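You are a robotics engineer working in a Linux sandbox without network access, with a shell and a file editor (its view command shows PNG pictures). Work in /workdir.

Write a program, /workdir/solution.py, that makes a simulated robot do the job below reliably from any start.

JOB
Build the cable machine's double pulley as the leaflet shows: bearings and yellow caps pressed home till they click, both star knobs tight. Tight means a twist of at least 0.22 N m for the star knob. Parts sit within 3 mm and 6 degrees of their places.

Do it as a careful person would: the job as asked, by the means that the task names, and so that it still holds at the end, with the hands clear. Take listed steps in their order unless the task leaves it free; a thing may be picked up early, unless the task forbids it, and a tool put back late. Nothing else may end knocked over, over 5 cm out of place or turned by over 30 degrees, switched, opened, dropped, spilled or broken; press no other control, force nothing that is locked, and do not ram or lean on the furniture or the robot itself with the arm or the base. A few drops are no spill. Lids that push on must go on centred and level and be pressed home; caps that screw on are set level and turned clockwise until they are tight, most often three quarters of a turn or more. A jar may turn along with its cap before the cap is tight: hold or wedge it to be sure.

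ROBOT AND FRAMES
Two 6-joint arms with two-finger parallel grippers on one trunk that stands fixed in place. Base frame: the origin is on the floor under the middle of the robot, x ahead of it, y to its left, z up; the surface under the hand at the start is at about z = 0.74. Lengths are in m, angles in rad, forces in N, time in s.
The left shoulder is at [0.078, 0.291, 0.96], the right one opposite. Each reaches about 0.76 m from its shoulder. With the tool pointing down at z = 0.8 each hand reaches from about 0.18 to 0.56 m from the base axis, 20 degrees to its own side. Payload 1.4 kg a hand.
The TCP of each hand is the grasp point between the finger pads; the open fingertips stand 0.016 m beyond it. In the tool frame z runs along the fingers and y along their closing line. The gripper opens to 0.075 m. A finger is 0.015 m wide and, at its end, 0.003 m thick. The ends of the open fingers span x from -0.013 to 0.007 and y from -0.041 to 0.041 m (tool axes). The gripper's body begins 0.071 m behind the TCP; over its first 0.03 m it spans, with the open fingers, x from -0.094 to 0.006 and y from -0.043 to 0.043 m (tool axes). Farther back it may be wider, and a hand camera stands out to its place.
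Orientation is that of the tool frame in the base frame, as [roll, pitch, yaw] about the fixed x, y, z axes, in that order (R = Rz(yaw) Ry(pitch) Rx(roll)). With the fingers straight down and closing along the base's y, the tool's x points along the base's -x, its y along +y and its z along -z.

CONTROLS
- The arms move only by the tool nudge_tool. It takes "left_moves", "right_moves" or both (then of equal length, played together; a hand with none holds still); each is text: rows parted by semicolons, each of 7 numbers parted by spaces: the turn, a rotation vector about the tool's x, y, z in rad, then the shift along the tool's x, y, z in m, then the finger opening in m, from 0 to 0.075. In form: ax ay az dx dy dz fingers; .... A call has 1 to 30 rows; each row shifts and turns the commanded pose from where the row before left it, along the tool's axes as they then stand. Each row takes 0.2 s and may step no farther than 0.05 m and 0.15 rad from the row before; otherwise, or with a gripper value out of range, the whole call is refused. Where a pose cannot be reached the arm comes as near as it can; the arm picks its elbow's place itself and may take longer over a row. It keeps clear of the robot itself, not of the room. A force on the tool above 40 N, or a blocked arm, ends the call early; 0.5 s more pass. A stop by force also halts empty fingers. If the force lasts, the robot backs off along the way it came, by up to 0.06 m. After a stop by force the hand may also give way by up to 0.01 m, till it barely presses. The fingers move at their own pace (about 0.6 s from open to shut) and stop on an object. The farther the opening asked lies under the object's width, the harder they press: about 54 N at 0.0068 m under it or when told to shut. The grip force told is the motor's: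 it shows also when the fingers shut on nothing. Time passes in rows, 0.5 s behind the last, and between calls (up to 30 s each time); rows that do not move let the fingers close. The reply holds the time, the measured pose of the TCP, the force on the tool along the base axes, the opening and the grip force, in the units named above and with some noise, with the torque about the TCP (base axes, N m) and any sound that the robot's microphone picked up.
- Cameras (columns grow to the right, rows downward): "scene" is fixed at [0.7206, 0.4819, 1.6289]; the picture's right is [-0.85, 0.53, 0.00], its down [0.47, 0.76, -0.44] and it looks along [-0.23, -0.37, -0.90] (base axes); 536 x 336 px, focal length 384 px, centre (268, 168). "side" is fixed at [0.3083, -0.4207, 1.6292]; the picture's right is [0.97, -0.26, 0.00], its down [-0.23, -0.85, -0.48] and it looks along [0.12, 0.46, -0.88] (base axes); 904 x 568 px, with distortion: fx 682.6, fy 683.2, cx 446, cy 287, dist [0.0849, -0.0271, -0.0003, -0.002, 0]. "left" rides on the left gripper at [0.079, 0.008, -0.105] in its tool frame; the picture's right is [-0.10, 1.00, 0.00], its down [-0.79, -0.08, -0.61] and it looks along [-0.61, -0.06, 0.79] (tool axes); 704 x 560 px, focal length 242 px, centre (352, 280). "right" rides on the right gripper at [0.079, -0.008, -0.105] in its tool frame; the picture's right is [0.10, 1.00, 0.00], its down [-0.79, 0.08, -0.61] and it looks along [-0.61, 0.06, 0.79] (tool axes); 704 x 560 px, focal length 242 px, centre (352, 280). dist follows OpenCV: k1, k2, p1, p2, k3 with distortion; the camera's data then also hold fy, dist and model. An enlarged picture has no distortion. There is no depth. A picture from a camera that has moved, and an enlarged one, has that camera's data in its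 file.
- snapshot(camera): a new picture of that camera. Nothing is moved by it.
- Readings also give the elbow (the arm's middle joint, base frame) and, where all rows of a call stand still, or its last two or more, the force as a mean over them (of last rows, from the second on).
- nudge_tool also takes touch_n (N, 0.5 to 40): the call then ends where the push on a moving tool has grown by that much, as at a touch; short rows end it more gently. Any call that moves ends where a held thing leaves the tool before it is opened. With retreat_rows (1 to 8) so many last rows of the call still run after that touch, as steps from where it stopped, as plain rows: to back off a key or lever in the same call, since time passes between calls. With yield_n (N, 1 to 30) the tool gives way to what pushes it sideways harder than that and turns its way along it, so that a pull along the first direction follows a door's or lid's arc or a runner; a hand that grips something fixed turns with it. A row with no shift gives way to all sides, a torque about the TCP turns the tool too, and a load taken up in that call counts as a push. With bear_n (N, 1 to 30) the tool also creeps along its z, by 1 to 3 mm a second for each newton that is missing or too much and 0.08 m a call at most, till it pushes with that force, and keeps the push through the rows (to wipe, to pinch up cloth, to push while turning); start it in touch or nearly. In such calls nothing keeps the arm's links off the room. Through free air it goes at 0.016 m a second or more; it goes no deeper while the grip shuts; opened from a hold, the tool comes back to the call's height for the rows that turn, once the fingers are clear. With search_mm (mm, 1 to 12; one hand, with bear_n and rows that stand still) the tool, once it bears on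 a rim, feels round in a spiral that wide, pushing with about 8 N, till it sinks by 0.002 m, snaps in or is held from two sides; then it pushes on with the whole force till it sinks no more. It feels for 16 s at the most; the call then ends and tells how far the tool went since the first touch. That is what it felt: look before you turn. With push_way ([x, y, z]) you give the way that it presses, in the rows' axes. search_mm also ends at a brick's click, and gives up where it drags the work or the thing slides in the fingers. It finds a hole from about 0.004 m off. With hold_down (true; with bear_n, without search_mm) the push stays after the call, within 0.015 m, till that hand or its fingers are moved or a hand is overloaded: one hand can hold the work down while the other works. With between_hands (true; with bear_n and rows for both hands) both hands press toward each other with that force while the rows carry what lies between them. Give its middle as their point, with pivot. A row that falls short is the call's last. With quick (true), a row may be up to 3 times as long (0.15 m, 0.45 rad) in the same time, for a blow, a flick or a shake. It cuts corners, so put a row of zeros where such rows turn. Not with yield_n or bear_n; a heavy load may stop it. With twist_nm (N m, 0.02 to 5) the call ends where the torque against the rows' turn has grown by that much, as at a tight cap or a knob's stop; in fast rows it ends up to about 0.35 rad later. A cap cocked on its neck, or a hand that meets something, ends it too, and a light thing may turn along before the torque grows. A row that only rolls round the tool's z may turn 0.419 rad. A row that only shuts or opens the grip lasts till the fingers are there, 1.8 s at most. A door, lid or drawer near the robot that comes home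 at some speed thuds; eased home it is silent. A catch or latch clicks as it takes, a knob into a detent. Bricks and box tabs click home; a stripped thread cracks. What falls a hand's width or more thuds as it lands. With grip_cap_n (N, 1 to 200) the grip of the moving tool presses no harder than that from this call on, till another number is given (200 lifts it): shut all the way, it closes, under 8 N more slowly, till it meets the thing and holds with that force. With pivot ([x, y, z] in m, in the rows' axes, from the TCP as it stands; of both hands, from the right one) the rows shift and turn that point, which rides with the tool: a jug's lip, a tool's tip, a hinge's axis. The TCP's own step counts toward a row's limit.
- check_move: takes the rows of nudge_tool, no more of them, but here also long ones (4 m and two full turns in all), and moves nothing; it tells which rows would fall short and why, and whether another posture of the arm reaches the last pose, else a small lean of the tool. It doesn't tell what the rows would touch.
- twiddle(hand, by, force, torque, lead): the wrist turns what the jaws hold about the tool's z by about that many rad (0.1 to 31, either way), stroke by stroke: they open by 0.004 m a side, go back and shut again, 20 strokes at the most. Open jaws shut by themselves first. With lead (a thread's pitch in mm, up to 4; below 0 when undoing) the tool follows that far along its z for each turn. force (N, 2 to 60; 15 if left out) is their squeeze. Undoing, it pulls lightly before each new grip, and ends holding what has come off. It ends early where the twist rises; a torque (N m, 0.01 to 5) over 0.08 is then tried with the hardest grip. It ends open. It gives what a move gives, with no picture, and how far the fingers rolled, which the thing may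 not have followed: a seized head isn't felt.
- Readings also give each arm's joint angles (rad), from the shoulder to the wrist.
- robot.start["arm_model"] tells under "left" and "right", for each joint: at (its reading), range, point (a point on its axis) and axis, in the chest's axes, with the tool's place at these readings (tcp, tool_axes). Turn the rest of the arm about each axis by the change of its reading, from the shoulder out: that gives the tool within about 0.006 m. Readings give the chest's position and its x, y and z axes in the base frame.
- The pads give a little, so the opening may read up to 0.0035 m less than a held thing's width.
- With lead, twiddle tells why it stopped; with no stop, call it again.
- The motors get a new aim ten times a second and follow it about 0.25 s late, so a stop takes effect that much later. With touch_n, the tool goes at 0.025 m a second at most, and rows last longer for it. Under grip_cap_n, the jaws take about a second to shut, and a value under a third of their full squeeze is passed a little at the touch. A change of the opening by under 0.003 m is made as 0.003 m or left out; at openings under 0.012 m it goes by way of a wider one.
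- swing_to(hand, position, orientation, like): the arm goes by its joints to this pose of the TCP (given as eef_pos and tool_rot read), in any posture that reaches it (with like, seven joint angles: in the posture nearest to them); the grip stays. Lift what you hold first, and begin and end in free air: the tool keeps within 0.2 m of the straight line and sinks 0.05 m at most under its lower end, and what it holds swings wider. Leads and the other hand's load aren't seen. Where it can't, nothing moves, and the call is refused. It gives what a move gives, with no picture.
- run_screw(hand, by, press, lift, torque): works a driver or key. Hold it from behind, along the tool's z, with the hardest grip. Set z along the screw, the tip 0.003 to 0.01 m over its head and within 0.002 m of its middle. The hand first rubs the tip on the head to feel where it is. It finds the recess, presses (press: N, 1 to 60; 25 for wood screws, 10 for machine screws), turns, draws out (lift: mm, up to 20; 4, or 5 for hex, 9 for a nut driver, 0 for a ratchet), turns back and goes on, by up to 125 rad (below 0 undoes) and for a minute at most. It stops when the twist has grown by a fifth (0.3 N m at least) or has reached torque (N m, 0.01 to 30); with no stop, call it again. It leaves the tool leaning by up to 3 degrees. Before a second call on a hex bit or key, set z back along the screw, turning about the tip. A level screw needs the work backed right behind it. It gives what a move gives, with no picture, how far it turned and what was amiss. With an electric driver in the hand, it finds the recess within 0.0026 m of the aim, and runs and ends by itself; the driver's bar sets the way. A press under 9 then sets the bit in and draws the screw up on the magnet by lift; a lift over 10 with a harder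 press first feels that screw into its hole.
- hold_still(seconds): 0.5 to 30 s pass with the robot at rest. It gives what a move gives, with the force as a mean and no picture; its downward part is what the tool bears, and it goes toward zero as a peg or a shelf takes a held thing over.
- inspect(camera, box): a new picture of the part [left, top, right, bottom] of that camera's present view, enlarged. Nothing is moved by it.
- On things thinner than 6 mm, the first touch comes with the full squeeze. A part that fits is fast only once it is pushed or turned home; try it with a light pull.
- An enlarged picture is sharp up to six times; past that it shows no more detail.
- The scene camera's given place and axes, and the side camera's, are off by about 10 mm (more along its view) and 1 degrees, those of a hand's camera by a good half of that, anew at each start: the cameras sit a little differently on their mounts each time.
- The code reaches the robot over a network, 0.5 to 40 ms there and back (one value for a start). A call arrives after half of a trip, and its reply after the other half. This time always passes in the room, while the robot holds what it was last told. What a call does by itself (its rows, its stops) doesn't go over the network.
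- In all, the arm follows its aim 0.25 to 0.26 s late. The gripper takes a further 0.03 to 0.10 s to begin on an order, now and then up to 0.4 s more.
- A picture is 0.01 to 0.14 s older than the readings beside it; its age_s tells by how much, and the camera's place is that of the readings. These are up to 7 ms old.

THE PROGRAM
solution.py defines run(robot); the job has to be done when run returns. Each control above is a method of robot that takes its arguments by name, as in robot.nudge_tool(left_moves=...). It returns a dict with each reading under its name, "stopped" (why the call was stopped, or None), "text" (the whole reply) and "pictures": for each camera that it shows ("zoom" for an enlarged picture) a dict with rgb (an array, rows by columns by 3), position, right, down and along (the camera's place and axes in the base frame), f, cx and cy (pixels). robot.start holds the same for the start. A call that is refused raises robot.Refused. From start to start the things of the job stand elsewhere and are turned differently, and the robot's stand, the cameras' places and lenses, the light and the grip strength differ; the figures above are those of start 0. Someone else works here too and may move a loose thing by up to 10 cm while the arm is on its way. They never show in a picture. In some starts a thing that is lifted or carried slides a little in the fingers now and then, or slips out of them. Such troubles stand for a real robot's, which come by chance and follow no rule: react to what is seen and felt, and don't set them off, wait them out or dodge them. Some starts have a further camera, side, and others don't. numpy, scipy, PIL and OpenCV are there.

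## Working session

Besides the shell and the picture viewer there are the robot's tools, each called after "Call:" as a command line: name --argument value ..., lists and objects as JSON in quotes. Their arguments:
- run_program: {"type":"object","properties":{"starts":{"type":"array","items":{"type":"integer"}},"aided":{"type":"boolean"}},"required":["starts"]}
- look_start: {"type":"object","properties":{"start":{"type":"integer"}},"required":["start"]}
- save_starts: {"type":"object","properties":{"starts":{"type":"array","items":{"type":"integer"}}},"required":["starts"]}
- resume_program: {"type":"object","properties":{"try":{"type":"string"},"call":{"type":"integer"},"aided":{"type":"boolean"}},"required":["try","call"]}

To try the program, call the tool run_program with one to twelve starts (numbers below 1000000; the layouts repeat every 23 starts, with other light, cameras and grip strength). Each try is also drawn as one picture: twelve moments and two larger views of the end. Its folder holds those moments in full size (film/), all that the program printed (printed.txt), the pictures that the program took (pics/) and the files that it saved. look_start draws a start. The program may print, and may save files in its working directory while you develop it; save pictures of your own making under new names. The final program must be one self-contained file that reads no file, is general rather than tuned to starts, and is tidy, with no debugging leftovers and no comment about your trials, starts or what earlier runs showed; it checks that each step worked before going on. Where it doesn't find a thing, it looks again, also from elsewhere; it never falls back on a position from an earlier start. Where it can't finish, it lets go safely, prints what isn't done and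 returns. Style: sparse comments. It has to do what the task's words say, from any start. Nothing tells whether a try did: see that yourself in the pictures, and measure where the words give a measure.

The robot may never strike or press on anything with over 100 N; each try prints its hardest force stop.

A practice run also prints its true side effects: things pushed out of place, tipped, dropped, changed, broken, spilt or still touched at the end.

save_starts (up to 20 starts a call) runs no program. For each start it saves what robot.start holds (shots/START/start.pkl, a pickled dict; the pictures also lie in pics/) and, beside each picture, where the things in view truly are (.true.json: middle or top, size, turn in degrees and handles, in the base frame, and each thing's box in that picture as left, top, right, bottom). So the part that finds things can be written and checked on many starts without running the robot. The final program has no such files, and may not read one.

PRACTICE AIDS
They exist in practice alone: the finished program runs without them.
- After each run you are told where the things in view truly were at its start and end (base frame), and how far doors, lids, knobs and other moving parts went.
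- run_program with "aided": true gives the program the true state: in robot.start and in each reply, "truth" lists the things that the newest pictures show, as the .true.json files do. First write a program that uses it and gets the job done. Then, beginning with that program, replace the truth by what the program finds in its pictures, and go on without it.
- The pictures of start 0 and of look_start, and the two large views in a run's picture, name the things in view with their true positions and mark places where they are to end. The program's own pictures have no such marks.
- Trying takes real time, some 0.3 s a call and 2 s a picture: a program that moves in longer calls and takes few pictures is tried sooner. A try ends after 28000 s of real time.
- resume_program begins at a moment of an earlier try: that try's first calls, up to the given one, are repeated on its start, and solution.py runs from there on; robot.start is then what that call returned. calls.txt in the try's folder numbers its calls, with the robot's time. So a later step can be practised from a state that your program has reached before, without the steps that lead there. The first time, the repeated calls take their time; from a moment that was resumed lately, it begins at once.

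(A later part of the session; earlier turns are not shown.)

```bash
cd /workdir/dev; cat p3_arm.py
```

```text
# ---------------------------------------------------------------- calibration

class Calibration:
    """Kalman filter over each arm's joint offsets, sag, camera mount and shift, and the axle plate's place."""
    MEAN = np.r_[0, -8, 0, 0, 0, 0, 0.7, 2.2, 2.4, 4, [0] * 9] * 1e-3
    PRIOR = np.r_[9, 14, 14, 55, 35, 45, 0.8, 1.3, 1.6, 2.5, [7] * 3, [4.5] * 3, [1.3] * 3] * 1e-3
    PLAY = np.array([2.5, 1.5, 1.5, 2.0, 3.0, 3.5]) * 1e-3
    # With the hand straight ahead at mid reach, the offsets turn the tool but hardly shift it.
    MID_REACH = np.array([0, 0.42, 1.85, 0.87, np.pi / 2, 0])

    def __init__(self):
        self.x = np.r_[self.MEAN, self.MEAN, 0, 0, 0]
        self.P = np.diag(np.r_[self.PRIOR, self.PRIOR, 1, 1, 1] ** 2)
        self.shifts = {side: self.shift(side, self.x) for side in SIGN}

    def of(self, side, x):
        return (self.x if x is None else x)[:-3].reshape(2, -1)[list(SIGN).index(side)]

    def link_error(self, side, q, x=None):
        x, load = self.of(side, x), gravity_load(side, q)
        return x[:6] + np.r_[0, x[6:10] * [load[1], load[2], np.tanh(load[3] / 0.2), np.tanh(load[4] / 0.1)], 0]

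    def shift(self, side, x=None):
        if x is None:
            return self.shifts[side]
        q = self.MID_REACH
        return (fk(side, q) - fk(side, q + self.link_error(side, q, x)))[:3, 3] + self.of(side, x)[16:]

    def tool(self, side, q, x=None):
        return shifted(fk(side, q + self.link_error(side, q, x)), self.shift(side, x))

    def mount(self, side, x=None):
        return changed(nominal_mount(side), self.of(side, x)[10:16])

    def camera(self, side, q, x=None):
        return self.tool(side, q, x) @ self.mount(side, x)

    def plate(self):
        return on_table(*self.x[-3:])

    def plate_moved(self, T, shift, angle):
        self.x[-3:] = T[0, 3], T[1, 3], heading(T)
        self.P[-3:, -3:] += np.diag([shift, shift, angle]) ** 2

    def update(self, residual, noise):
        x = self.x.copy()
        for _ in range(3):
            r = residual(x)
            H = np.array([residual(x + 1e-5 * e) - r for e in np.eye(len(x))]).T / 1e-5
            gain = self.P @ H.T @ np.linalg.inv(H @ self.P @ H.T + noise)
            x = self.x - gain @ (r + H @ (self.x - x))
        keep = np.eye(len(x)) - gain @ H
        self.x, self.P = x, keep @ self.P @ keep.T + gain @ noise @ gain.T
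        self.shifts = {side: self.shift(side, x) for side in SIGN}

    def see_fingers(self, side, view, match):
        seen = inv(view.T) @ match.T
        self.update(lambda x: change(view.T @ inv(self.mount(side, x)), view.T @ seen),
                    np.linalg.inv(match.information + np.eye(6)) + np.diag([4e-3] * 3 + [1e-4] * 3) ** 2)

    def see_plate(self, side, q, view, match):
        seen = inv(view.T) @ match.T
        J = jacobian(side, q, apply(inv(self.tool(side, q)), match.T[:3, 3])) * self.PLAY
        self.update(lambda x: change(self.camera(side, q, x) @ seen, on_table(*x[-3:])),
                    np.linalg.inv(match.information + np.eye(6)) + J @ J.T + np.diag([1e-3] * 3 + [3e-4] * 3) ** 2)


# ---------------------------------------------------------------- arms

STIFFNESS = np.array([80.0, 80.0, 80.0, 10.0, 10.0, 10.0])
FRICTION_BAND = np.array([9, 27, 17, 22, 19, 14]) * 1e-3
BREAKAWAY = np.array([12, 32, 23, 25, 19, 15]) * 1e-3
SHOULDER_ONLY = np.eye(6)[1]
OPEN = 0.075


class Stopped(Failed):
    """A move ended early."""


class Arm:
    """One arm, driven by its joints so that their friction can be allowed for."""

    def __init__(self, robot, side, calibration):
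        self.robot, self.side, self.calibration = robot, side, calibration
        self.band = {1: FRICTION_BAND.copy(), -1: FRICTION_BAND.copy()}
        self.breakaway = {1: BREAKAWAY.copy(), -1: BREAKAWAY.copy()}
        self.clicks, self.calibrated, self.aim_known, self.torques = 0, False, False, []
        self.read(robot.start)
        self.aim, self.opening = self.q.copy(), OPEN
        self.load, self.in_hand, self.held_width, self.weight = None, None, None, 0.0

    def read(self, reply):
        q = np.delete(np.array(reply[self.side + '_joint angles'], float), 2)
        told = pose(Rotation.from_euler('xyz', reply[self.side + '_tool_rot']).as_matrix(), reply[self.side + '_eef_pos'])
        weight = 1 / np.array([7e-4] * 3 + [1e-4] * 3)
        J = jacobian(self.side, q) * weight[:, None]
        self.q = q + np.linalg.solve(J.T @ J + np.eye(6) / 6e-4 ** 2, J.T @ (weight * change(told, fk(self.side, q))))
        self.width = reply[self.side + '_gripper_width']
        self.grip = reply[self.side + '_grasp_force']
        self.wrench = np.r_[reply[self.side + '_ft_torque'], reply[self.side + '_wrist_force']]
        self.text = reply['text']
        self.clicks += any('snap' in line or 'click' in line for line in self.text.split('\n') if line.startswith('heard'))

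    def tool(self, q=None):
        return self.calibration.tool(self.side, self.q if q is None else q)

    def holds(self):
        return abs(self.width - self.held_width) < 0.003

    def solve(self, T, margin=0.0):
        """Joint readings that truly put the tool at T, or None."""
        true = ik(self.side, shifted(T, -self.calibration.shift(self.side)))
        if true is None:
            return None
        q = true - self.calibration.link_error(self.side, true)
        return q if (q > Q_LOW + margin).all() and (q < Q_HIGH - margin).all() else None

    def need(self, T):
        q = self.solve(T)
        if q is None:
            raise Failed(f'the {self.side} arm does not reach')
        return q

    def effort(self, q, force):
        """How far the aim must lie beyond q for the fingertips to exert a force."""
        return jacobian(self.side, q, TIP)[3:].T @ force / STIFFNESS

    def drag(self, q):
        """Each joint's friction at q against that at mid reach: the shoulder's grows with its load."""
        return 1 + SHOULDER_ONLY * 0.08 * (abs(gravity_load(self.side, q)[1]) + 0.4 * self.weight - 7.5)

    def rest(self, q, way=0):
        """The aim in the middle of the friction band round q, or at its edge for joints that move."""
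        lead = (self.band[1] - self.band[-1]) / 2 + way * (self.band[1] + self.band[-1]) / 2
        return q + lead * self.drag(q) + self.effort(q, self.weight * UP)

    def swing(self, q):
        """Moves by an absolute command, after which the aim is known for sure."""
        T = fk(self.side, q)
        self.read(self.robot.swing_to(hand=self.side, position=T[:3, 3].tolist(), like=np.insert(q, 2, 0).tolist(),
                                      orientation=Rotation.from_matrix(T[:3, :3]).as_euler('xyz').tolist()))
        self.aim, self.aim_known = q.copy(), True

    def play(self, aims, openings=None, **options):
        """Sends joint aims, one a row."""
        rows, before = [], fk(self.side, self.aim)
        for i, aim in enumerate(aims):
            aim = np.clip(aim, Q_LOW - 0.055, Q_HIGH + 0.055)
            T = fk(self.side, aim)
            d = change(T, before)
            parts = int(max(1, np.ceil(norm(d[:3]) / 0.145), np.ceil(norm(d[3:]) / 0.048)))
            opening = self.opening if openings is None else openings[i]
            for _ in range(parts):
                R = before[:3, :3].T
                rows.append((np.r_[R @ d[:3] / parts, R @ d[3:] / parts, np.clip(opening, 0, OPEN)], aim))
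                before = changed(before, d / parts)
        for i in range(0, len(rows), 30):
            batch = rows[i:i + 30]
            moves = '; '.join(' '.join(f'{v:.7f}' for v in row) for row, _ in batch)
            reply = self.robot.nudge_tool(**{self.side + '_moves': moves}, **options)
            self.read(reply)
            self.aim, self.opening = batch[-1][1], batch[-1][0][6]
            if reply['stopped'] or 'out of reach' in reply['text']:
                self.aim, self.aim_known = self.q.copy(), False
                raise Stopped(reply['stopped'] or f'the {self.side} arm does not reach')

    def leading(self, path):
        """Aims for a list of joint readings that lead each joint by its friction, and each joint's last way."""
        way, turning_point, aims = np.zeros(6), self.q, []
        for q in path:
            moving = np.abs(q - turning_point) > 0.002
            way = np.where(moving, np.sign(q - turning_point), way)
            turning_point = np.where(moving, q, turning_point)
            aims.append(self.rest(q, way))
        return aims, way

    def follow(self, path, opening=None, free=True):
        """Runs along a list of joint readings; in free air, learns the friction from where it ends."""
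        aims, way = self.leading(path)
        last_stretch = path[-1] - np.vstack([self.q, path])[-min(4, len(path) + 1)]
        aims += [aims[-1]] * 2 + [self.rest(path[-1])]
        self.play(aims, None if opening is None else [opening] * len(aims))
        if free and self.weight < 2:
            for j in np.flatnonzero(last_stretch * way > 0.012):
                band = self.band[int(way[j])]
                short = np.clip(way[j] * (path[-1][j] - self.q[j]), -0.01, 0.01)
                band[j] = np.clip(band[j] + 0.4 * short, 0.3 * FRICTION_BAND[j], 2 * FRICTION_BAND[j])

    def straight(self, T, step=0.012, since=None):
        """Joint readings along the straight line to T."""
        since = self.tool() if since is None else since
        d = change(T, since)
        n = int(max(1, np.ceil(norm(d[3:]) / step), np.ceil(norm(d[:3]) / (8 * step))))
        between = [self.solve(changed(since, d * k / n)) for k in range(1, n)]
        return [q for q in between if q is not None] + [self.need(T)]

    def pulse(self, dq):
        """Shifts joints by less than they slip: a short kick past the friction, then back to its middle."""
        before, way = self.q, np.sign(dq)
        push = np.where(way > 0, self.breakaway[1], self.breakaway[-1]) * self.drag(before) + 1.3 * np.abs(dq)
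        kick = np.where(way == 0, self.rest(before), before + way * push + self.effort(before, self.weight * UP))
        self.play([kick, kick, self.rest(before + dq)])
        moved = (self.q - before) * way
        for j in np.flatnonzero(way):
            breakaway = self.breakaway[int(way[j])]
            short = max(0.004, abs(dq[j])) if moved[j] < 0.0007 else 0.7 * (abs(dq[j]) - moved[j])
            breakaway[j] = np.clip(breakaway[j] + np.clip(short, -0.005, 0.005), 0.4 * BREAKAWAY[j], 1.8 * BREAKAWAY[j])

    def poised(self, T, gap):
        """The joint readings from which the shoulder alone lowers the tool by gap to T."""
        q = self.need(T)
        return q + SHOULDER_ONLY * gap / jacobian(self.side, q, TIP)[5, 1]

    def miss(self, T, point, gap):
        """How far a point of the tool is from being poised over T (sideways, in height, in heading), and its Jacobian."""
        J = jacobian(self.side, self.q, point)
        skew = np.eye(6)[[3, 4, 5, 2]]
        skew[:2, 5] = -J[3:5, 1] / J[5, 1]
        return skew @ change(T @ pose(p=point), self.tool() @ pose(p=point)) + [0, 0, gap, 0], skew @ J

    def coarseness(self):
        """How much less finely than usual the arm moves as it nears full stretch."""
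        return np.clip(1 + 6 * (0.95 - self.q[2]), 1, 2.5)

    def trim(self, T, point, gap, sideways, upward, heading_error=1.0):
        """Poises a point of the tool over its place at T, within these tolerances."""
        coarse = self.coarseness()
        gap += (coarse - 1) * upward
        for attempt in range(14):
            miss, J = self.miss(T, point, gap)
            wrong = np.array([norm(miss[:2]) > sideways] * 2 + [abs(miss[2]) > coarse * upward, abs(miss[3]) > heading_error])
            dq = self.poised(T, gap) - self.q
            if attempt < 3 and (np.abs(dq) > np.array([6, 14, 8, 18, 18, 14]) * 1e-3 * coarse ** np.array([0, 2, 2, 2, 0, 0])).any():
                dq[np.abs(dq) < 0.003] = 0
            elif not wrong.any():
                break
            else:
                wrong[:2] |= wrong[3]
                joints, dq = np.array([3, 4, 1, 5])[wrong], np.zeros(6)
                dq[joints] = np.linalg.solve(J[wrong][:, joints], miss[wrong])
                dq[:5] *= np.abs(dq[:5]) * norm(J[:3, :5].T) > 0.5 * sideways
            self.pulse(dq)

    def dip(self, height):
        """Lowers the fingertips by the shoulder alone, which keeps them on a known arc."""
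        dq = SHOULDER_ONLY * -height / jacobian(self.side, self.q, TIP)[5, 1]
        self.follow([self.q + dq * k for k in (0.35, 0.7, 1.0)], free=False)

    def feel(self, depth, sway, swivel=0.0):
        """Bears down lightly by the shoulder while the wrist circles, so that the chamfers guide the load."""
        effort = self.effort(self.q, -UP * STIFFNESS[1] * depth / jacobian(self.side, self.q, TIP)[5, 1] ** 2)
        goal = self.rest(self.q, SHOULDER_ONLY) + effort
        reach = (self.band[1] + self.band[-1]) / 2 + np.array([0, 0, 0, sway, 1.3 * sway, swivel])
        circle = [goal + reach * [0, 0, 0, np.cos(a), np.sin(a), np.cos(a / 2) * (swivel > 0)] for a in np.arange(16) * np.pi / 4]
        self.play([goal] + circle + [goal, goal, self.rest(self.q) + SHOULDER_ONLY * effort])

    def bear(self, force):
        """Presses the fingertips, already in touch, straight down."""
        effort = self.effort(self.q, -force * UP)
        goal = self.rest(self.q, np.clip(effort / 0.015, -1, 1)) + effort
        self.play(list(np.linspace(self.aim, goal, 7)[1:]) + [goal] * 2)

    def relax(self):
        self.play(list(np.linspace(self.aim, self.rest(self.q), 2 + int(np.abs(self.aim - self.q).max() / 0.04))[1:]))

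    def set_opening(self, opening):
        steps = list(np.linspace(self.opening, opening, 2 + int(abs(opening - self.opening) / 0.005))[1:]) + [opening] * 2
        self.play([self.aim] * len(steps), steps)

    def look(self, at=None, zoom=1.0):
        """A picture from the hand camera, enlarged round a point."""
        view = photograph(self.robot, self.side, self.calibration.camera(self.side, self.q), at, zoom)
        view.hand = self.tool(), self.width
        return view
```

```bash
cd /workdir/dev; cat p4_table.py; cat hooks.py e6.py mk.sh
```

```text
# ---------------------------------------------------------------- things

def column(r, z0, z1, x=0.0):
    a = np.linspace(0, 2 * np.pi, max(10, int(r * 1200)), endpoint=False)
    return np.array([[x + r * np.cos(t), r * np.sin(t), z] for t in a for z in np.linspace(z1, z0, 2 + int((z1 - z0) / 0.007))])


def sheet(z):
    return np.array([[x, y, z] for x in np.linspace(-HALF_LENGTH, HALF_LENGTH, 32) for y in np.linspace(-HALF_WIDTH, HALF_WIDTH, 5)])


def squares(radius, step):
    a = np.arange(-radius, radius + step / 2, step)
    return np.array([[x, y, 0] for x in a for y in a])


class Kind:
    """A kind of part: its edge model, its number, its size in mm, where it is gripped and its weight in N."""

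    def __init__(self, name, shape, count, radius, height, grip_height, width=None, weight=0.0, points=None):
        self.name, self.shape, self.count, self.weight = name, shape, count, weight
        self.radius, self.height = radius * MM, height * MM
        self.grip_height, self.width = grip_height * MM, (width or 2 * radius) * MM
        self.points = column(self.radius, 0, self.height) if points is None else points
        self.solids = shape(UP)[1]

    def poses(self, T):
        """T and the turns of it that may fit better."""
        return turned(T, 0.53, 0.13) if self is KNOB else turned(T, 0.1, 0.03) if self is COVER else [T]


SPACER = Kind('spacer', spacer_shape, 4, 9.5, 8, 0)
SHEAVE = Kind('sheave', sheave_shape, 2, 29, 18, 0, weight=0.5)
BEARING = Kind('bearing', bearing_shape, 2, 15, 9, 0, weight=0.3)
SLEEVE = Kind('sleeve', sleeve_shape, 3, 8, 35, 22)
KNOB = Kind('star knob', knob_shape, 2, 19.8, 24, 12.5, 39, 0.3)
CAP = Kind('cap', cap_shape, 3, 7.45, 13.5, 2)
COVER = Kind('cover plate', cover_shape, 1, 96, 5, 0, 56, 3.9, sheet(5 * MM))
PLATE = Kind('axle plate', plate_shape, 1, 96, 60, 36, 8, 4.4, np.vstack(
    [sheet(PLATE_TOP)] + [column(5 * MM, 0, AXLE_TOP, x) for x in AXLES] + [column(4 * MM, 0, POST_TOP, x) for x in POSTS]))
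LEAFLET = Kind('leaflet', leaflet_shape, 1, 210, 259, 0, points=np.array(
    [up * LEAFLET_TOP + [0, y, 0] for up in np.linspace(0, 1, 21) for y in np.linspace(-0.21, 0.21, 29)]))
BLOCKS = Kind('blocks', cover_shape, 1, 96, 14, 0, points=sheet(14 * MM))

# The leaflet's steps: the part, its post, and the height of its underside when it is home.
STEPS = [(kind, x, seat * MM) for kind, posts, seat in (
    (SPACER, AXLES, 4), (SHEAVE, AXLES, 12), (BEARING, AXLES, 21), (SPACER, AXLES, 30), (SLEEVE, POSTS, 4),
    (COVER, (0.0,), 39), (KNOB, AXLES, 44), (CAP, POSTS, 44)) for x in posts]


class Thing:
    def __init__(self, kind, T, propped=False):
        self.kind, self.T, self.propped = kind, T, propped

    def points(self):
        return apply(self.T, self.kind.points)


def assembly(mounted, hiding=()):
    """The axle plate's shape with the parts on it; those on top add their edges, the hiding ones never."""
    def shape(eye):
        edges, solids = plate_shape(eye)
        for part in (*mounted, *hiding):
            back = inv(part.T)
            solids += [lambda P, margin, back=back, contains=contains: contains(apply(back, P), margin) for contains in part.kind.solids]
            if part in mounted and part.kind in (COVER, KNOB, CAP):
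                E = np.vstack(part.kind.shape(apply(back, eye))[0][:-5 if part.kind is COVER else None])[::1 if part.kind is COVER else 4]
                edges.append(np.c_[apply(part.T, E[:, :3]), E[:, 3:6] @ back[:3, :3], E[:, 6:9] @ back[:3, :3], E[:, 9:]])
        return edges, solids
    return shape


LENS = np.array([0.084, 0.0, -0.111])
HULL = np.array([LENS, TIP] + [[x, y, z] for x in (-0.094, -0.044, 0.006) for y in (-0.046, 0.046) for z in (-0.071, -0.12, -0.17)]
                + [[x, y, -0.03] for x in (-0.044, 0.006) for y in (-0.046, 0.046)])


def off_deck(P):
    """How far a place on the table is from the robot's deck."""
    return np.maximum(P[..., 0] - 0.17, np.abs(P[..., 1]) - 0.43)


def deck_room(T):
    """Room between the hand and the zone round the robot's deck that it keeps out of."""
    P = apply(T, HULL)
    out = np.c_[P[:, 0] - 0.17, np.abs(P[:, 1]) - 0.43, P[:, 2] - 0.86]
    return np.min(norm(np.maximum(out, 0)) + np.minimum(out.max(1), 0) - 0.028 * (np.arange(len(P)) == 0)) - 0.014


def clearance(T, opening, obstacles):
    """Room between the hand with its camera and the obstacle points, the deck and, for its rear, the table."""
    P = apply(inv(T), obstacles[norm(obstacles - T[:3, 3]) < 0.3])
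    return min(hand_distance(P, opening).min(initial=1), norm(P - LENS).min(initial=1) - 0.028, deck_room(T),
               apply(T, HULL[HULL[:, 2] < 0])[:, 2].min() - TABLE - 0.02)


def strain(q):
    """The cost of working with the elbow nearly straight."""
    return 3 * max(0.0, 1.0 - q[2])


def gripping(point, yaw, tilt, reach_in=None):
    """The tool pose with the fingers' low corner level with a point and their pads beside it."""
    R, back = facing(yaw, tilt), max(0.0, -np.sin(tilt))
    reach_in = 0.0048 * np.cos(2 * tilt) + 0.01 * back if reach_in is None else reach_in
    return pose(R, point - rz(yaw) @ [reach_in, 0, -0.01 * back] - R @ TIP)


class Grasp:
    """A way to grip a thing; yaw counts from the thing's own heading."""

    def __init__(self, arm, thing, yaw, tilt):
        self.arm, self.thing, self.yaw, self.tilt = arm, thing, yaw, tilt
        kind = thing.kind
        self.by_holes = kind is COVER and abs(np.sin(yaw)) > 0.7
        self.width, self.height = (0.0713, 0.001) if self.by_holes else (kind.width, kind.grip_height - 0.005 * thing.propped)
        self.over = kind.height - self.height + 0.007
        self.gape = min(OPEN, self.width + 0.012)

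    def tool(self, lift=0.0, T=None):
        T = self.thing.T if T is None else T
        return gripping(T[:3, 3] + UP * (self.height + lift), heading(T) + self.yaw, self.tilt)

    def landing(self):
        """The grasp when the thing is put down: off its blocks, a flat hand has to rise for its camera to clear the table."""
        return Grasp(self.arm, self.thing, self.yaw, self.tilt - 0.11) if self.thing.propped and self.tilt > 0.8 else self

    def short(self):
        """How far the fingertips still are above their place."""
        return apply(self.arm.tool(), TIP)[2] - apply(self.tool(), TIP)[2]

    def cost(self, obstacles, T=None, least_bend=0.0):
        """How awkward this grip is with the thing at T; infinite where it cannot be made."""
        low, high = self.tool(0, T), self.tool(0.035, T)
        q = self.arm.solve(low, 0.05)
        if q is None or q[2] < least_bend or self.arm.solve(high, 0.02) is None:
            return np.inf
        room = min(clearance(at, opening, obstacles)
                   for at, opening in ((low, self.width), (low, self.gape), (high, self.gape)))
        if room < 0.003:
            return np.inf
        return 0.4 * abs(q[5]) + abs(self.tilt - 0.35) + 150 * max(0.0, 0.013 - room) + strain(q)


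def locate(view, shape, poses, shifts, step, sigma):
    """The best fit of a shape among these poses and their shifts, which lie a step apart."""
    scores = np.array([view.search(shape, T, shifts, step) for T in poses])
    i, j = np.unravel_index(scores.argmax(), scores.shape)
    return view.fit(shape, shifted(poses[i], shifts[j]), sigma, [2.5 * step, 0.0012, 0.0006, 0.0004])


def turned(T, span, step):
    """T turned about the upright through it, in steps up to a span either way."""
    return [changed(T, np.r_[0, 0, k * step, 0, 0, 0]) for k in range(-int(span / step), int(span / step) + 1)]


# ---------------------------------------------------------------- finding things

class Ground:
    """A view laid flat on the table, with the places that have the table's tint."""
    CELL, LEVEL = 0.002, 0.008
    X, Y = np.arange(-0.1, 1.0, CELL), np.arange(-1.0, 1.0, CELL)
    # How each kind stands out (in brightness, redness, yellowness), by how much at least, at what height, and its bore.
    LOOKS = {SHEAVE: ((-1, 0, -1), 0.1, 0.012, 0.016), SLEEVE: ((0, -1, -1), 0.15, 0.019, 0), CAP: ((0, 0, 1), 0.1, 0.008, 0),
             KNOB: ((-1, 0, -1), 0.1, 0.018, 0), BEARING: ((0, 2, -1), 0.08, 0.009, 0.007), SPACER: ((1, 0, -0.5), 0.05, 0.008, 0.0055)}

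    def __init__(self, view, lean=0.003):
        self.view, self.sigma = view, [lean, lean, 0.3, 0.02, 0.02, 0.002]
        x, y = np.meshgrid(self.X, self.Y, indexing='ij')
        self.cells = np.dstack([x, y, np.full_like(x, TABLE + self.LEVEL)])
        r, g, b = cv2.split(np.log(sample(cv2.GaussianBlur(view.rgb, (0, 0), 1), view.project(self.cells)) + np.float32(8)))
        self.colour = cv2.merge([(r + g + b) / 3, r - g, g - b])
        shown = view.shows(self.cells) & (norm(self.cells - view.T[:3, 3]) < 2.2 * (view.T[2, 3] - TABLE))
        self.near = np.min([norm(self.cells[..., :2] - at[:2]) for at in SHOULDER.values()], axis=0) < 0.76
        self.near &= off_deck(self.cells) > 0.01
        middle = self.colour[shown & self.near]
        warmth = middle[:, 1] + middle[:, 2]
        self.tint = np.median(middle[warmth > np.percentile(warmth, 80) - 0.08], axis=0)
        self.colour = (self.colour - self.tint) * shown[..., None]
        self.top = shown & (norm(self.colour[..., 1:]) < 0.1) & (self.colour[..., 0] > -1)

    @classmethod
    def cell(cls, P):
        return tuple(np.clip(np.round((P[..., k] - axis[0]) / cls.CELL).astype(int), 0, len(axis) - 1)
                     for k, axis in enumerate((cls.X, cls.Y)))

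    def response(self, look, distance, reach, sectors=1):
        """How well a patch, given by the distance from its edge, stands out from the table on nearly all sides."""
        a = np.arange(-int(reach / self.CELL), int(reach / self.CELL) + 1) * self.CELL
        x, y = np.meshgrid(a, a, indexing='ij')
        d, sector = distance(x, y), (np.arctan2(y, x) + 4) // (2 * np.pi / sectors) % sectors

        def mean(image, where):
            return cv2.filter2D(np.float32(image), -1, np.float32(where / where.sum()))

        image, on_top = self.colour @ np.float32(look), mean(self.top, (d > 0.008) & (d < 0.024)) > 0.35
        contrast = [mean(image, (d < 0) & (sector == k)) - mean(image, (d > 0.002) & (d < 0.01) & (sector == k)) for k in range(sectors)]
        return np.sort(contrast, axis=0)[sectors // 6] * (on_top & self.near)

    def best_spots(self, response, least, radius, known):
        """The peaks of a response, strongest first, that no known thing accounts for."""
        size = 2 * int(radius / self.CELL) + 1
        peaks = (response >= cv2.dilate(response, np.ones((size, size), np.uint8))) & (response > least)
        return sorted(map(tuple, np.argwhere(peaks & ~self.taken(known, 2))), key=lambda spot: -response[spot])

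    def taken(self, things, border):
        """The cells that show these things."""
        mask = np.zeros(self.top.shape, np.uint8)
        for thing in things:
            image = np.array([self.view.along_ray(p, self.LEVEL) for p in thing.points()])
            hull = cv2.convexHull(np.int32(self.cell(image)).T[:, ::-1].copy())
            cv2.fillConvexPoly(mask, hull, 1)
            cv2.polylines(mask, [hull], True, 1, 2 * border + 1)
        return mask > 0

    def slabs(self, shape, height, red_height, known, like=0.0):
        """Good fits of a plate's shape at the red patches, with headings near a given one."""
        def slab_at(yaw):
            c, s = np.cos(yaw), np.sin(yaw)
            return lambda x, y: np.maximum(np.abs(c * x + s * y) - HALF_LENGTH, np.abs(c * y - s * x) - HALF_WIDTH)

        yaws, matches = like + np.radians(np.arange(-90, 90, 6)), []
        responses = np.array([self.response((0, 1, 0), slab_at(yaw), 0.125) for yaw in yaws])
        for spot in self.best_spots(responses.max(0), 0.1, 0.03, known)[:4]:
            T = on_table(*self.view.along_ray(self.cells[spot], red_height)[:2], yaws[responses[:, spot[0], spot[1]].argmax()], height)
            match = locate(self.view, shape, turned(T, 0.11, 0.025), squares(0.026, 0.002), 0.002, self.sigma)
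            log('   slab', f1(match.T[:2, 3]), 'r %.2f q %.2f n %d' % (responses.max(0)[spot], match.quality, match.count))
            if match.quality > 0.45 and match.count > 60:
                matches.append(Match(on_table(*match.T[:2, 3], heading(match.T), height), quality=match.quality))
        return matches

    def leaflet(self, cover):
        """The leaflet, which stands behind the cover."""
        yaw = heading(cover.T) + np.pi / 2
        yaw += np.pi * (rz(yaw)[:2, 0] @ cover.T[:2, 3] < 0)
        poses = turned(on_table(*cover.T[:2, 3], yaw) @ pose(p=(0.12, 0, 0)), 0.3, 0.02)
        shifts = np.array([[x, y, 0] for x in np.arange(-0.12, 0.14, 0.004) for y in np.arange(-0.28, 0.28, 0.004)]) @ rz(yaw).T
        match = locate(self.view, leaflet_shape, poses, shifts, 0.004, [0.03, 0.03, 0.1, 0.02, 0.02, 0.003])
        log('   leaflet', f1(change(match.T, cover.T)), 'q %.2f n %d' % (match.quality, match.count))
        return [Thing(LEAFLET, match.T)] if match.quality > 0.4 else []

    def small_things(self, counts, known, least_quality):
        """So many small parts of each kind at the most, besides the known things."""
        found = []
        for kind, (look, least, height, bore) in self.LOOKS.items():
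            if not counts.get(kind):
                continue
            middle, matches = (kind.radius + (bore or -kind.radius)) / 2, []
            response = self.response(look, lambda x, y: np.abs(np.hypot(x, y) - middle) + middle - kind.radius, kind.radius + 0.025, 6)
            for spot in self.best_spots(response, least, kind.radius + 0.004, known + found)[:counts[kind] + 10]:
                poses = kind.poses(on_table(*self.view.along_ray(self.cells[spot], height)[:2]))
                match = locate(self.view, kind.shape, poses, squares(0.006 + 0.3 * kind.height, 0.001), 0.001, self.sigma)
                if match.quality > 0.4: log('   cand', kind.name, f1(match.T[:2, 3]), 'r %.2f q %.2f n %d' % (response[spot], match.quality, match.count))
                if match.quality > least_quality and match.count > 35:
                    matches.append((match.quality + min(0.6, response[spot]),
                                    Thing(kind, on_table(*match.T[:2, 3], heading(match.T) if kind is KNOB else 0))))
            for score, thing in sorted(matches, key=lambda entry: -entry[0]):
                alike = [other for other in known + found if other.kind is kind]
                if (score > 0.8 and sum(other.kind is kind for other in found) < counts[kind]
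                        and all(norm(other.T[:2, 3] - thing.T[:2, 3]) > (0.015 if other in found else 0.03) for other in alike)):
                    found.append(thing)
        return found


# ================= development hooks
import pickle, time, sys, re, base64, traceback
np.set_printoptions(precision=4, suppress=True, linewidth=170)
LOG = []; PICS = []; CALLS = [0]; T0 = time.time()
def f1(v, k=1e3): return '[' + ' '.join('%.1f' % x for x in np.ravel(v) * k) + ']'
_out = open('out.txt', 'w')
def log(*a):
    print('%d/%d' % (CALLS[0], len(PICS)), *a, file=_out); _out.flush()
class Counting:
    def __init__(s, r): s.r = r; s.start = r.start; s.Refused = r.Refused; s.time = 0
    def __getattr__(s, k):
        def f(**kw):
            try: r = getattr(s.r, k)(**kw)
            except s.Refused as e: log('   ! REFUSED', k, str(e)[:200]); raise
            finally: CALLS[0] += 1
            s.time = r.get('time', s.time)
            if k in ('nudge_tool', 'swing_to', 'twiddle'):
                extra = [l for l in r['text'].split('\n') if not re.match(r'(time|chest|stops so far|(left|right)(_| joints allow))', l)]
                if extra: log('   !', ' | '.join(extra)[:260])
            return r
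        return f
_play = Arm.play
def _logged(self, aims, openings=None, **o):
    q0, a0 = self.q.copy(), self.aim.copy()
    try: _play(self, aims, openings, **o)
    finally:
        LOG.append(dict(side=self.side, q0=q0, a0=a0, aims=np.array(aims), q=self.q.copy(), w=self.width, g=self.opening, wrench=self.wrench, by=sys._getframe(1).f_code.co_name, call=CALLS[0], tool=self.tool()))
Arm.play = _logged
_photograph = photograph
def photograph(robot, camera, T, at=None, zoom=1.0):
    v = _photograph(robot, camera, T, at, zoom); v.no = len(PICS)
    PICS.append(dict(side=camera, f=v.f, centre=v.centre, T=v.T, fits=[], call=CALLS[0]))
    cv2.imwrite('v%03d.jpg' % v.no, v.rgb[:, :, ::-1], [1, 97])
    return v
_panorama = panorama
def panorama(robot, camera, T, n):
    v = _panorama(robot, camera, T, n); v.no = len(PICS)
    PICS.append(dict(side=camera, f=v.f, centre=v.centre, T=v.T, fits=[], call=CALLS[0], panorama=n))
    cv2.imwrite('v%03d.jpg' % v.no, v.rgb[:, :, ::-1], [1, 97])
    return v
_assembly = assembly
def assembly(mounted, hiding=()):
    s = _assembly(mounted, hiding); s.__name__ = 'assembly'; s.parts = [[(p.kind.name, p.T) for p in g] for g in (mounted, hiding)]
    return s
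_fit = View.fit
_names = lambda solids: next((k.name for k in NAMES.values() if k.solids is solids), None)
def _fitted(self, shape, T, sigma, reaches, prior=None, slack=0.2 * MM):
    m = _fit(self, shape, T, sigma, reaches, prior, slack)
    if hasattr(self, 'no'): PICS[self.no]['fits'].append(dict(shape=shape.__name__, parts=getattr(shape, 'parts', None), T0=T, T=m.T, quality=m.quality, count=m.count, sigma=sigma, reaches=reaches, screens=[(T, _names(s)) for T, s in self.screens], cam=self.T, hand=self.hand))
    return m
View.fit = _fitted
NAMES = {'axle spacer': SPACER, 'cable sheave': SHEAVE, 'ball bearing': BEARING, 'guard sleeve': SLEEVE, 'star knob': KNOB, 'post cap': CAP, 'cover plate': COVER, 'axle plate': PLATE}
class _Pickler(pickle.Pickler):
    def persistent_id(s, o):
        if isinstance(o, Kind): return ('kind', o.name)
        if isinstance(o, Counting): return ('robot', 0)
        if isinstance(o, type) and globals().get(o.__name__) is o and o.__module__ == Job.__module__: return ('class', o.__name__)
def checkpoint(job):
    log('CHECKPOINT', len(job.mounted), 'sim %.0f real %.0f cpu %.0f' % (job.robot.time, time.time() - T0, time.process_time()))
    with open('cp%04d.pkl' % CALLS[0], 'wb') as f: _Pickler(f).dump((CALLS[0], job, job.robot.start['pictures']))
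    dump()
def restore(robot, paths):
    class U(pickle.Unpickler):
        def persistent_load(s, p): return robot if p[0] == 'robot' else globals()[p[1]] if p[0] == 'class' else next(k for k in NAMES.values() if k.name == p[1])
    options = [U(open(p, 'rb')).load() for p in paths]
    CALLS[0], job, pictures = min(options, key=lambda o: sum(norm(fk(a.side, a.q)[:3, 3] - robot.start[a.side + '_eef_pos']) for a in o[1].arms))
    robot.start = dict(robot.start, pictures=pictures)
    return job
def dump(): pickle.dump(dict(LOG=LOG, PICS=PICS), open('log.pkl', 'wb'))
def from_truth(job):
    T = job.robot.snapshot(camera='scene')['truth'] + job.robot.start['truth']; out = []
    for t in T:
        k = NAMES[t['name']]; c = t['centre']
        if not any(o.kind is k and norm(o.T[:2, 3] - c[:2]) < .005 for o in out):
            out.append(Thing(k, on_table(c[0], c[1], np.radians(t['yaw']) if k in (PLATE, COVER, KNOB) else 0, .014 if k is COVER else 0)))
    job.plate = [o for o in out if o.kind is PLATE][0]; job.loose = [o for o in out if o.kind is not PLATE]
RESUME=[]
STEP_SET={}
def run(robot):
  robot=Counting(robot)
  try:
    sel=STEP_SET.get(round(robot.start['left_eef_pos'][0],2))
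    if sel:
        STEPS[:]=[STEPS[i] for i in sel]+[s for i,s in enumerate(STEPS) if i not in sel]
        _m=Job.mount
        def m(s,*a):
            if len(s.mounted)>=len(sel): s.finish();raise KeyError('enough')
            _m(s,*a)
        Job.mount=m
    if RESUME:
        job=restore(robot,RESUME)
        try:
            for step in STEPS[len(job.mounted):]: checkpoint(job);job.mount(*step)
        except Failed as e: log('FAILED',e)
    else: job=Job(robot)
    work(job,robot)
    log('END',len(job.mounted),'sim %.0f real %.0f cpu %.0f' % (robot.time, time.time() - T0, time.process_time()))
  except Exception:
    log('CRASH',traceback.format_exc()[-1200:]);print('CRASH')
  finally: dump()
#!/bin/bash
# mk.sh [experiment files]: builds solution.py
cd /workdir/dev; cat $(ls p[1-9]_*.py) "$@" > ../solution.py; python3 -m py_compile ../solution.py && wc -l ../solution.py
```

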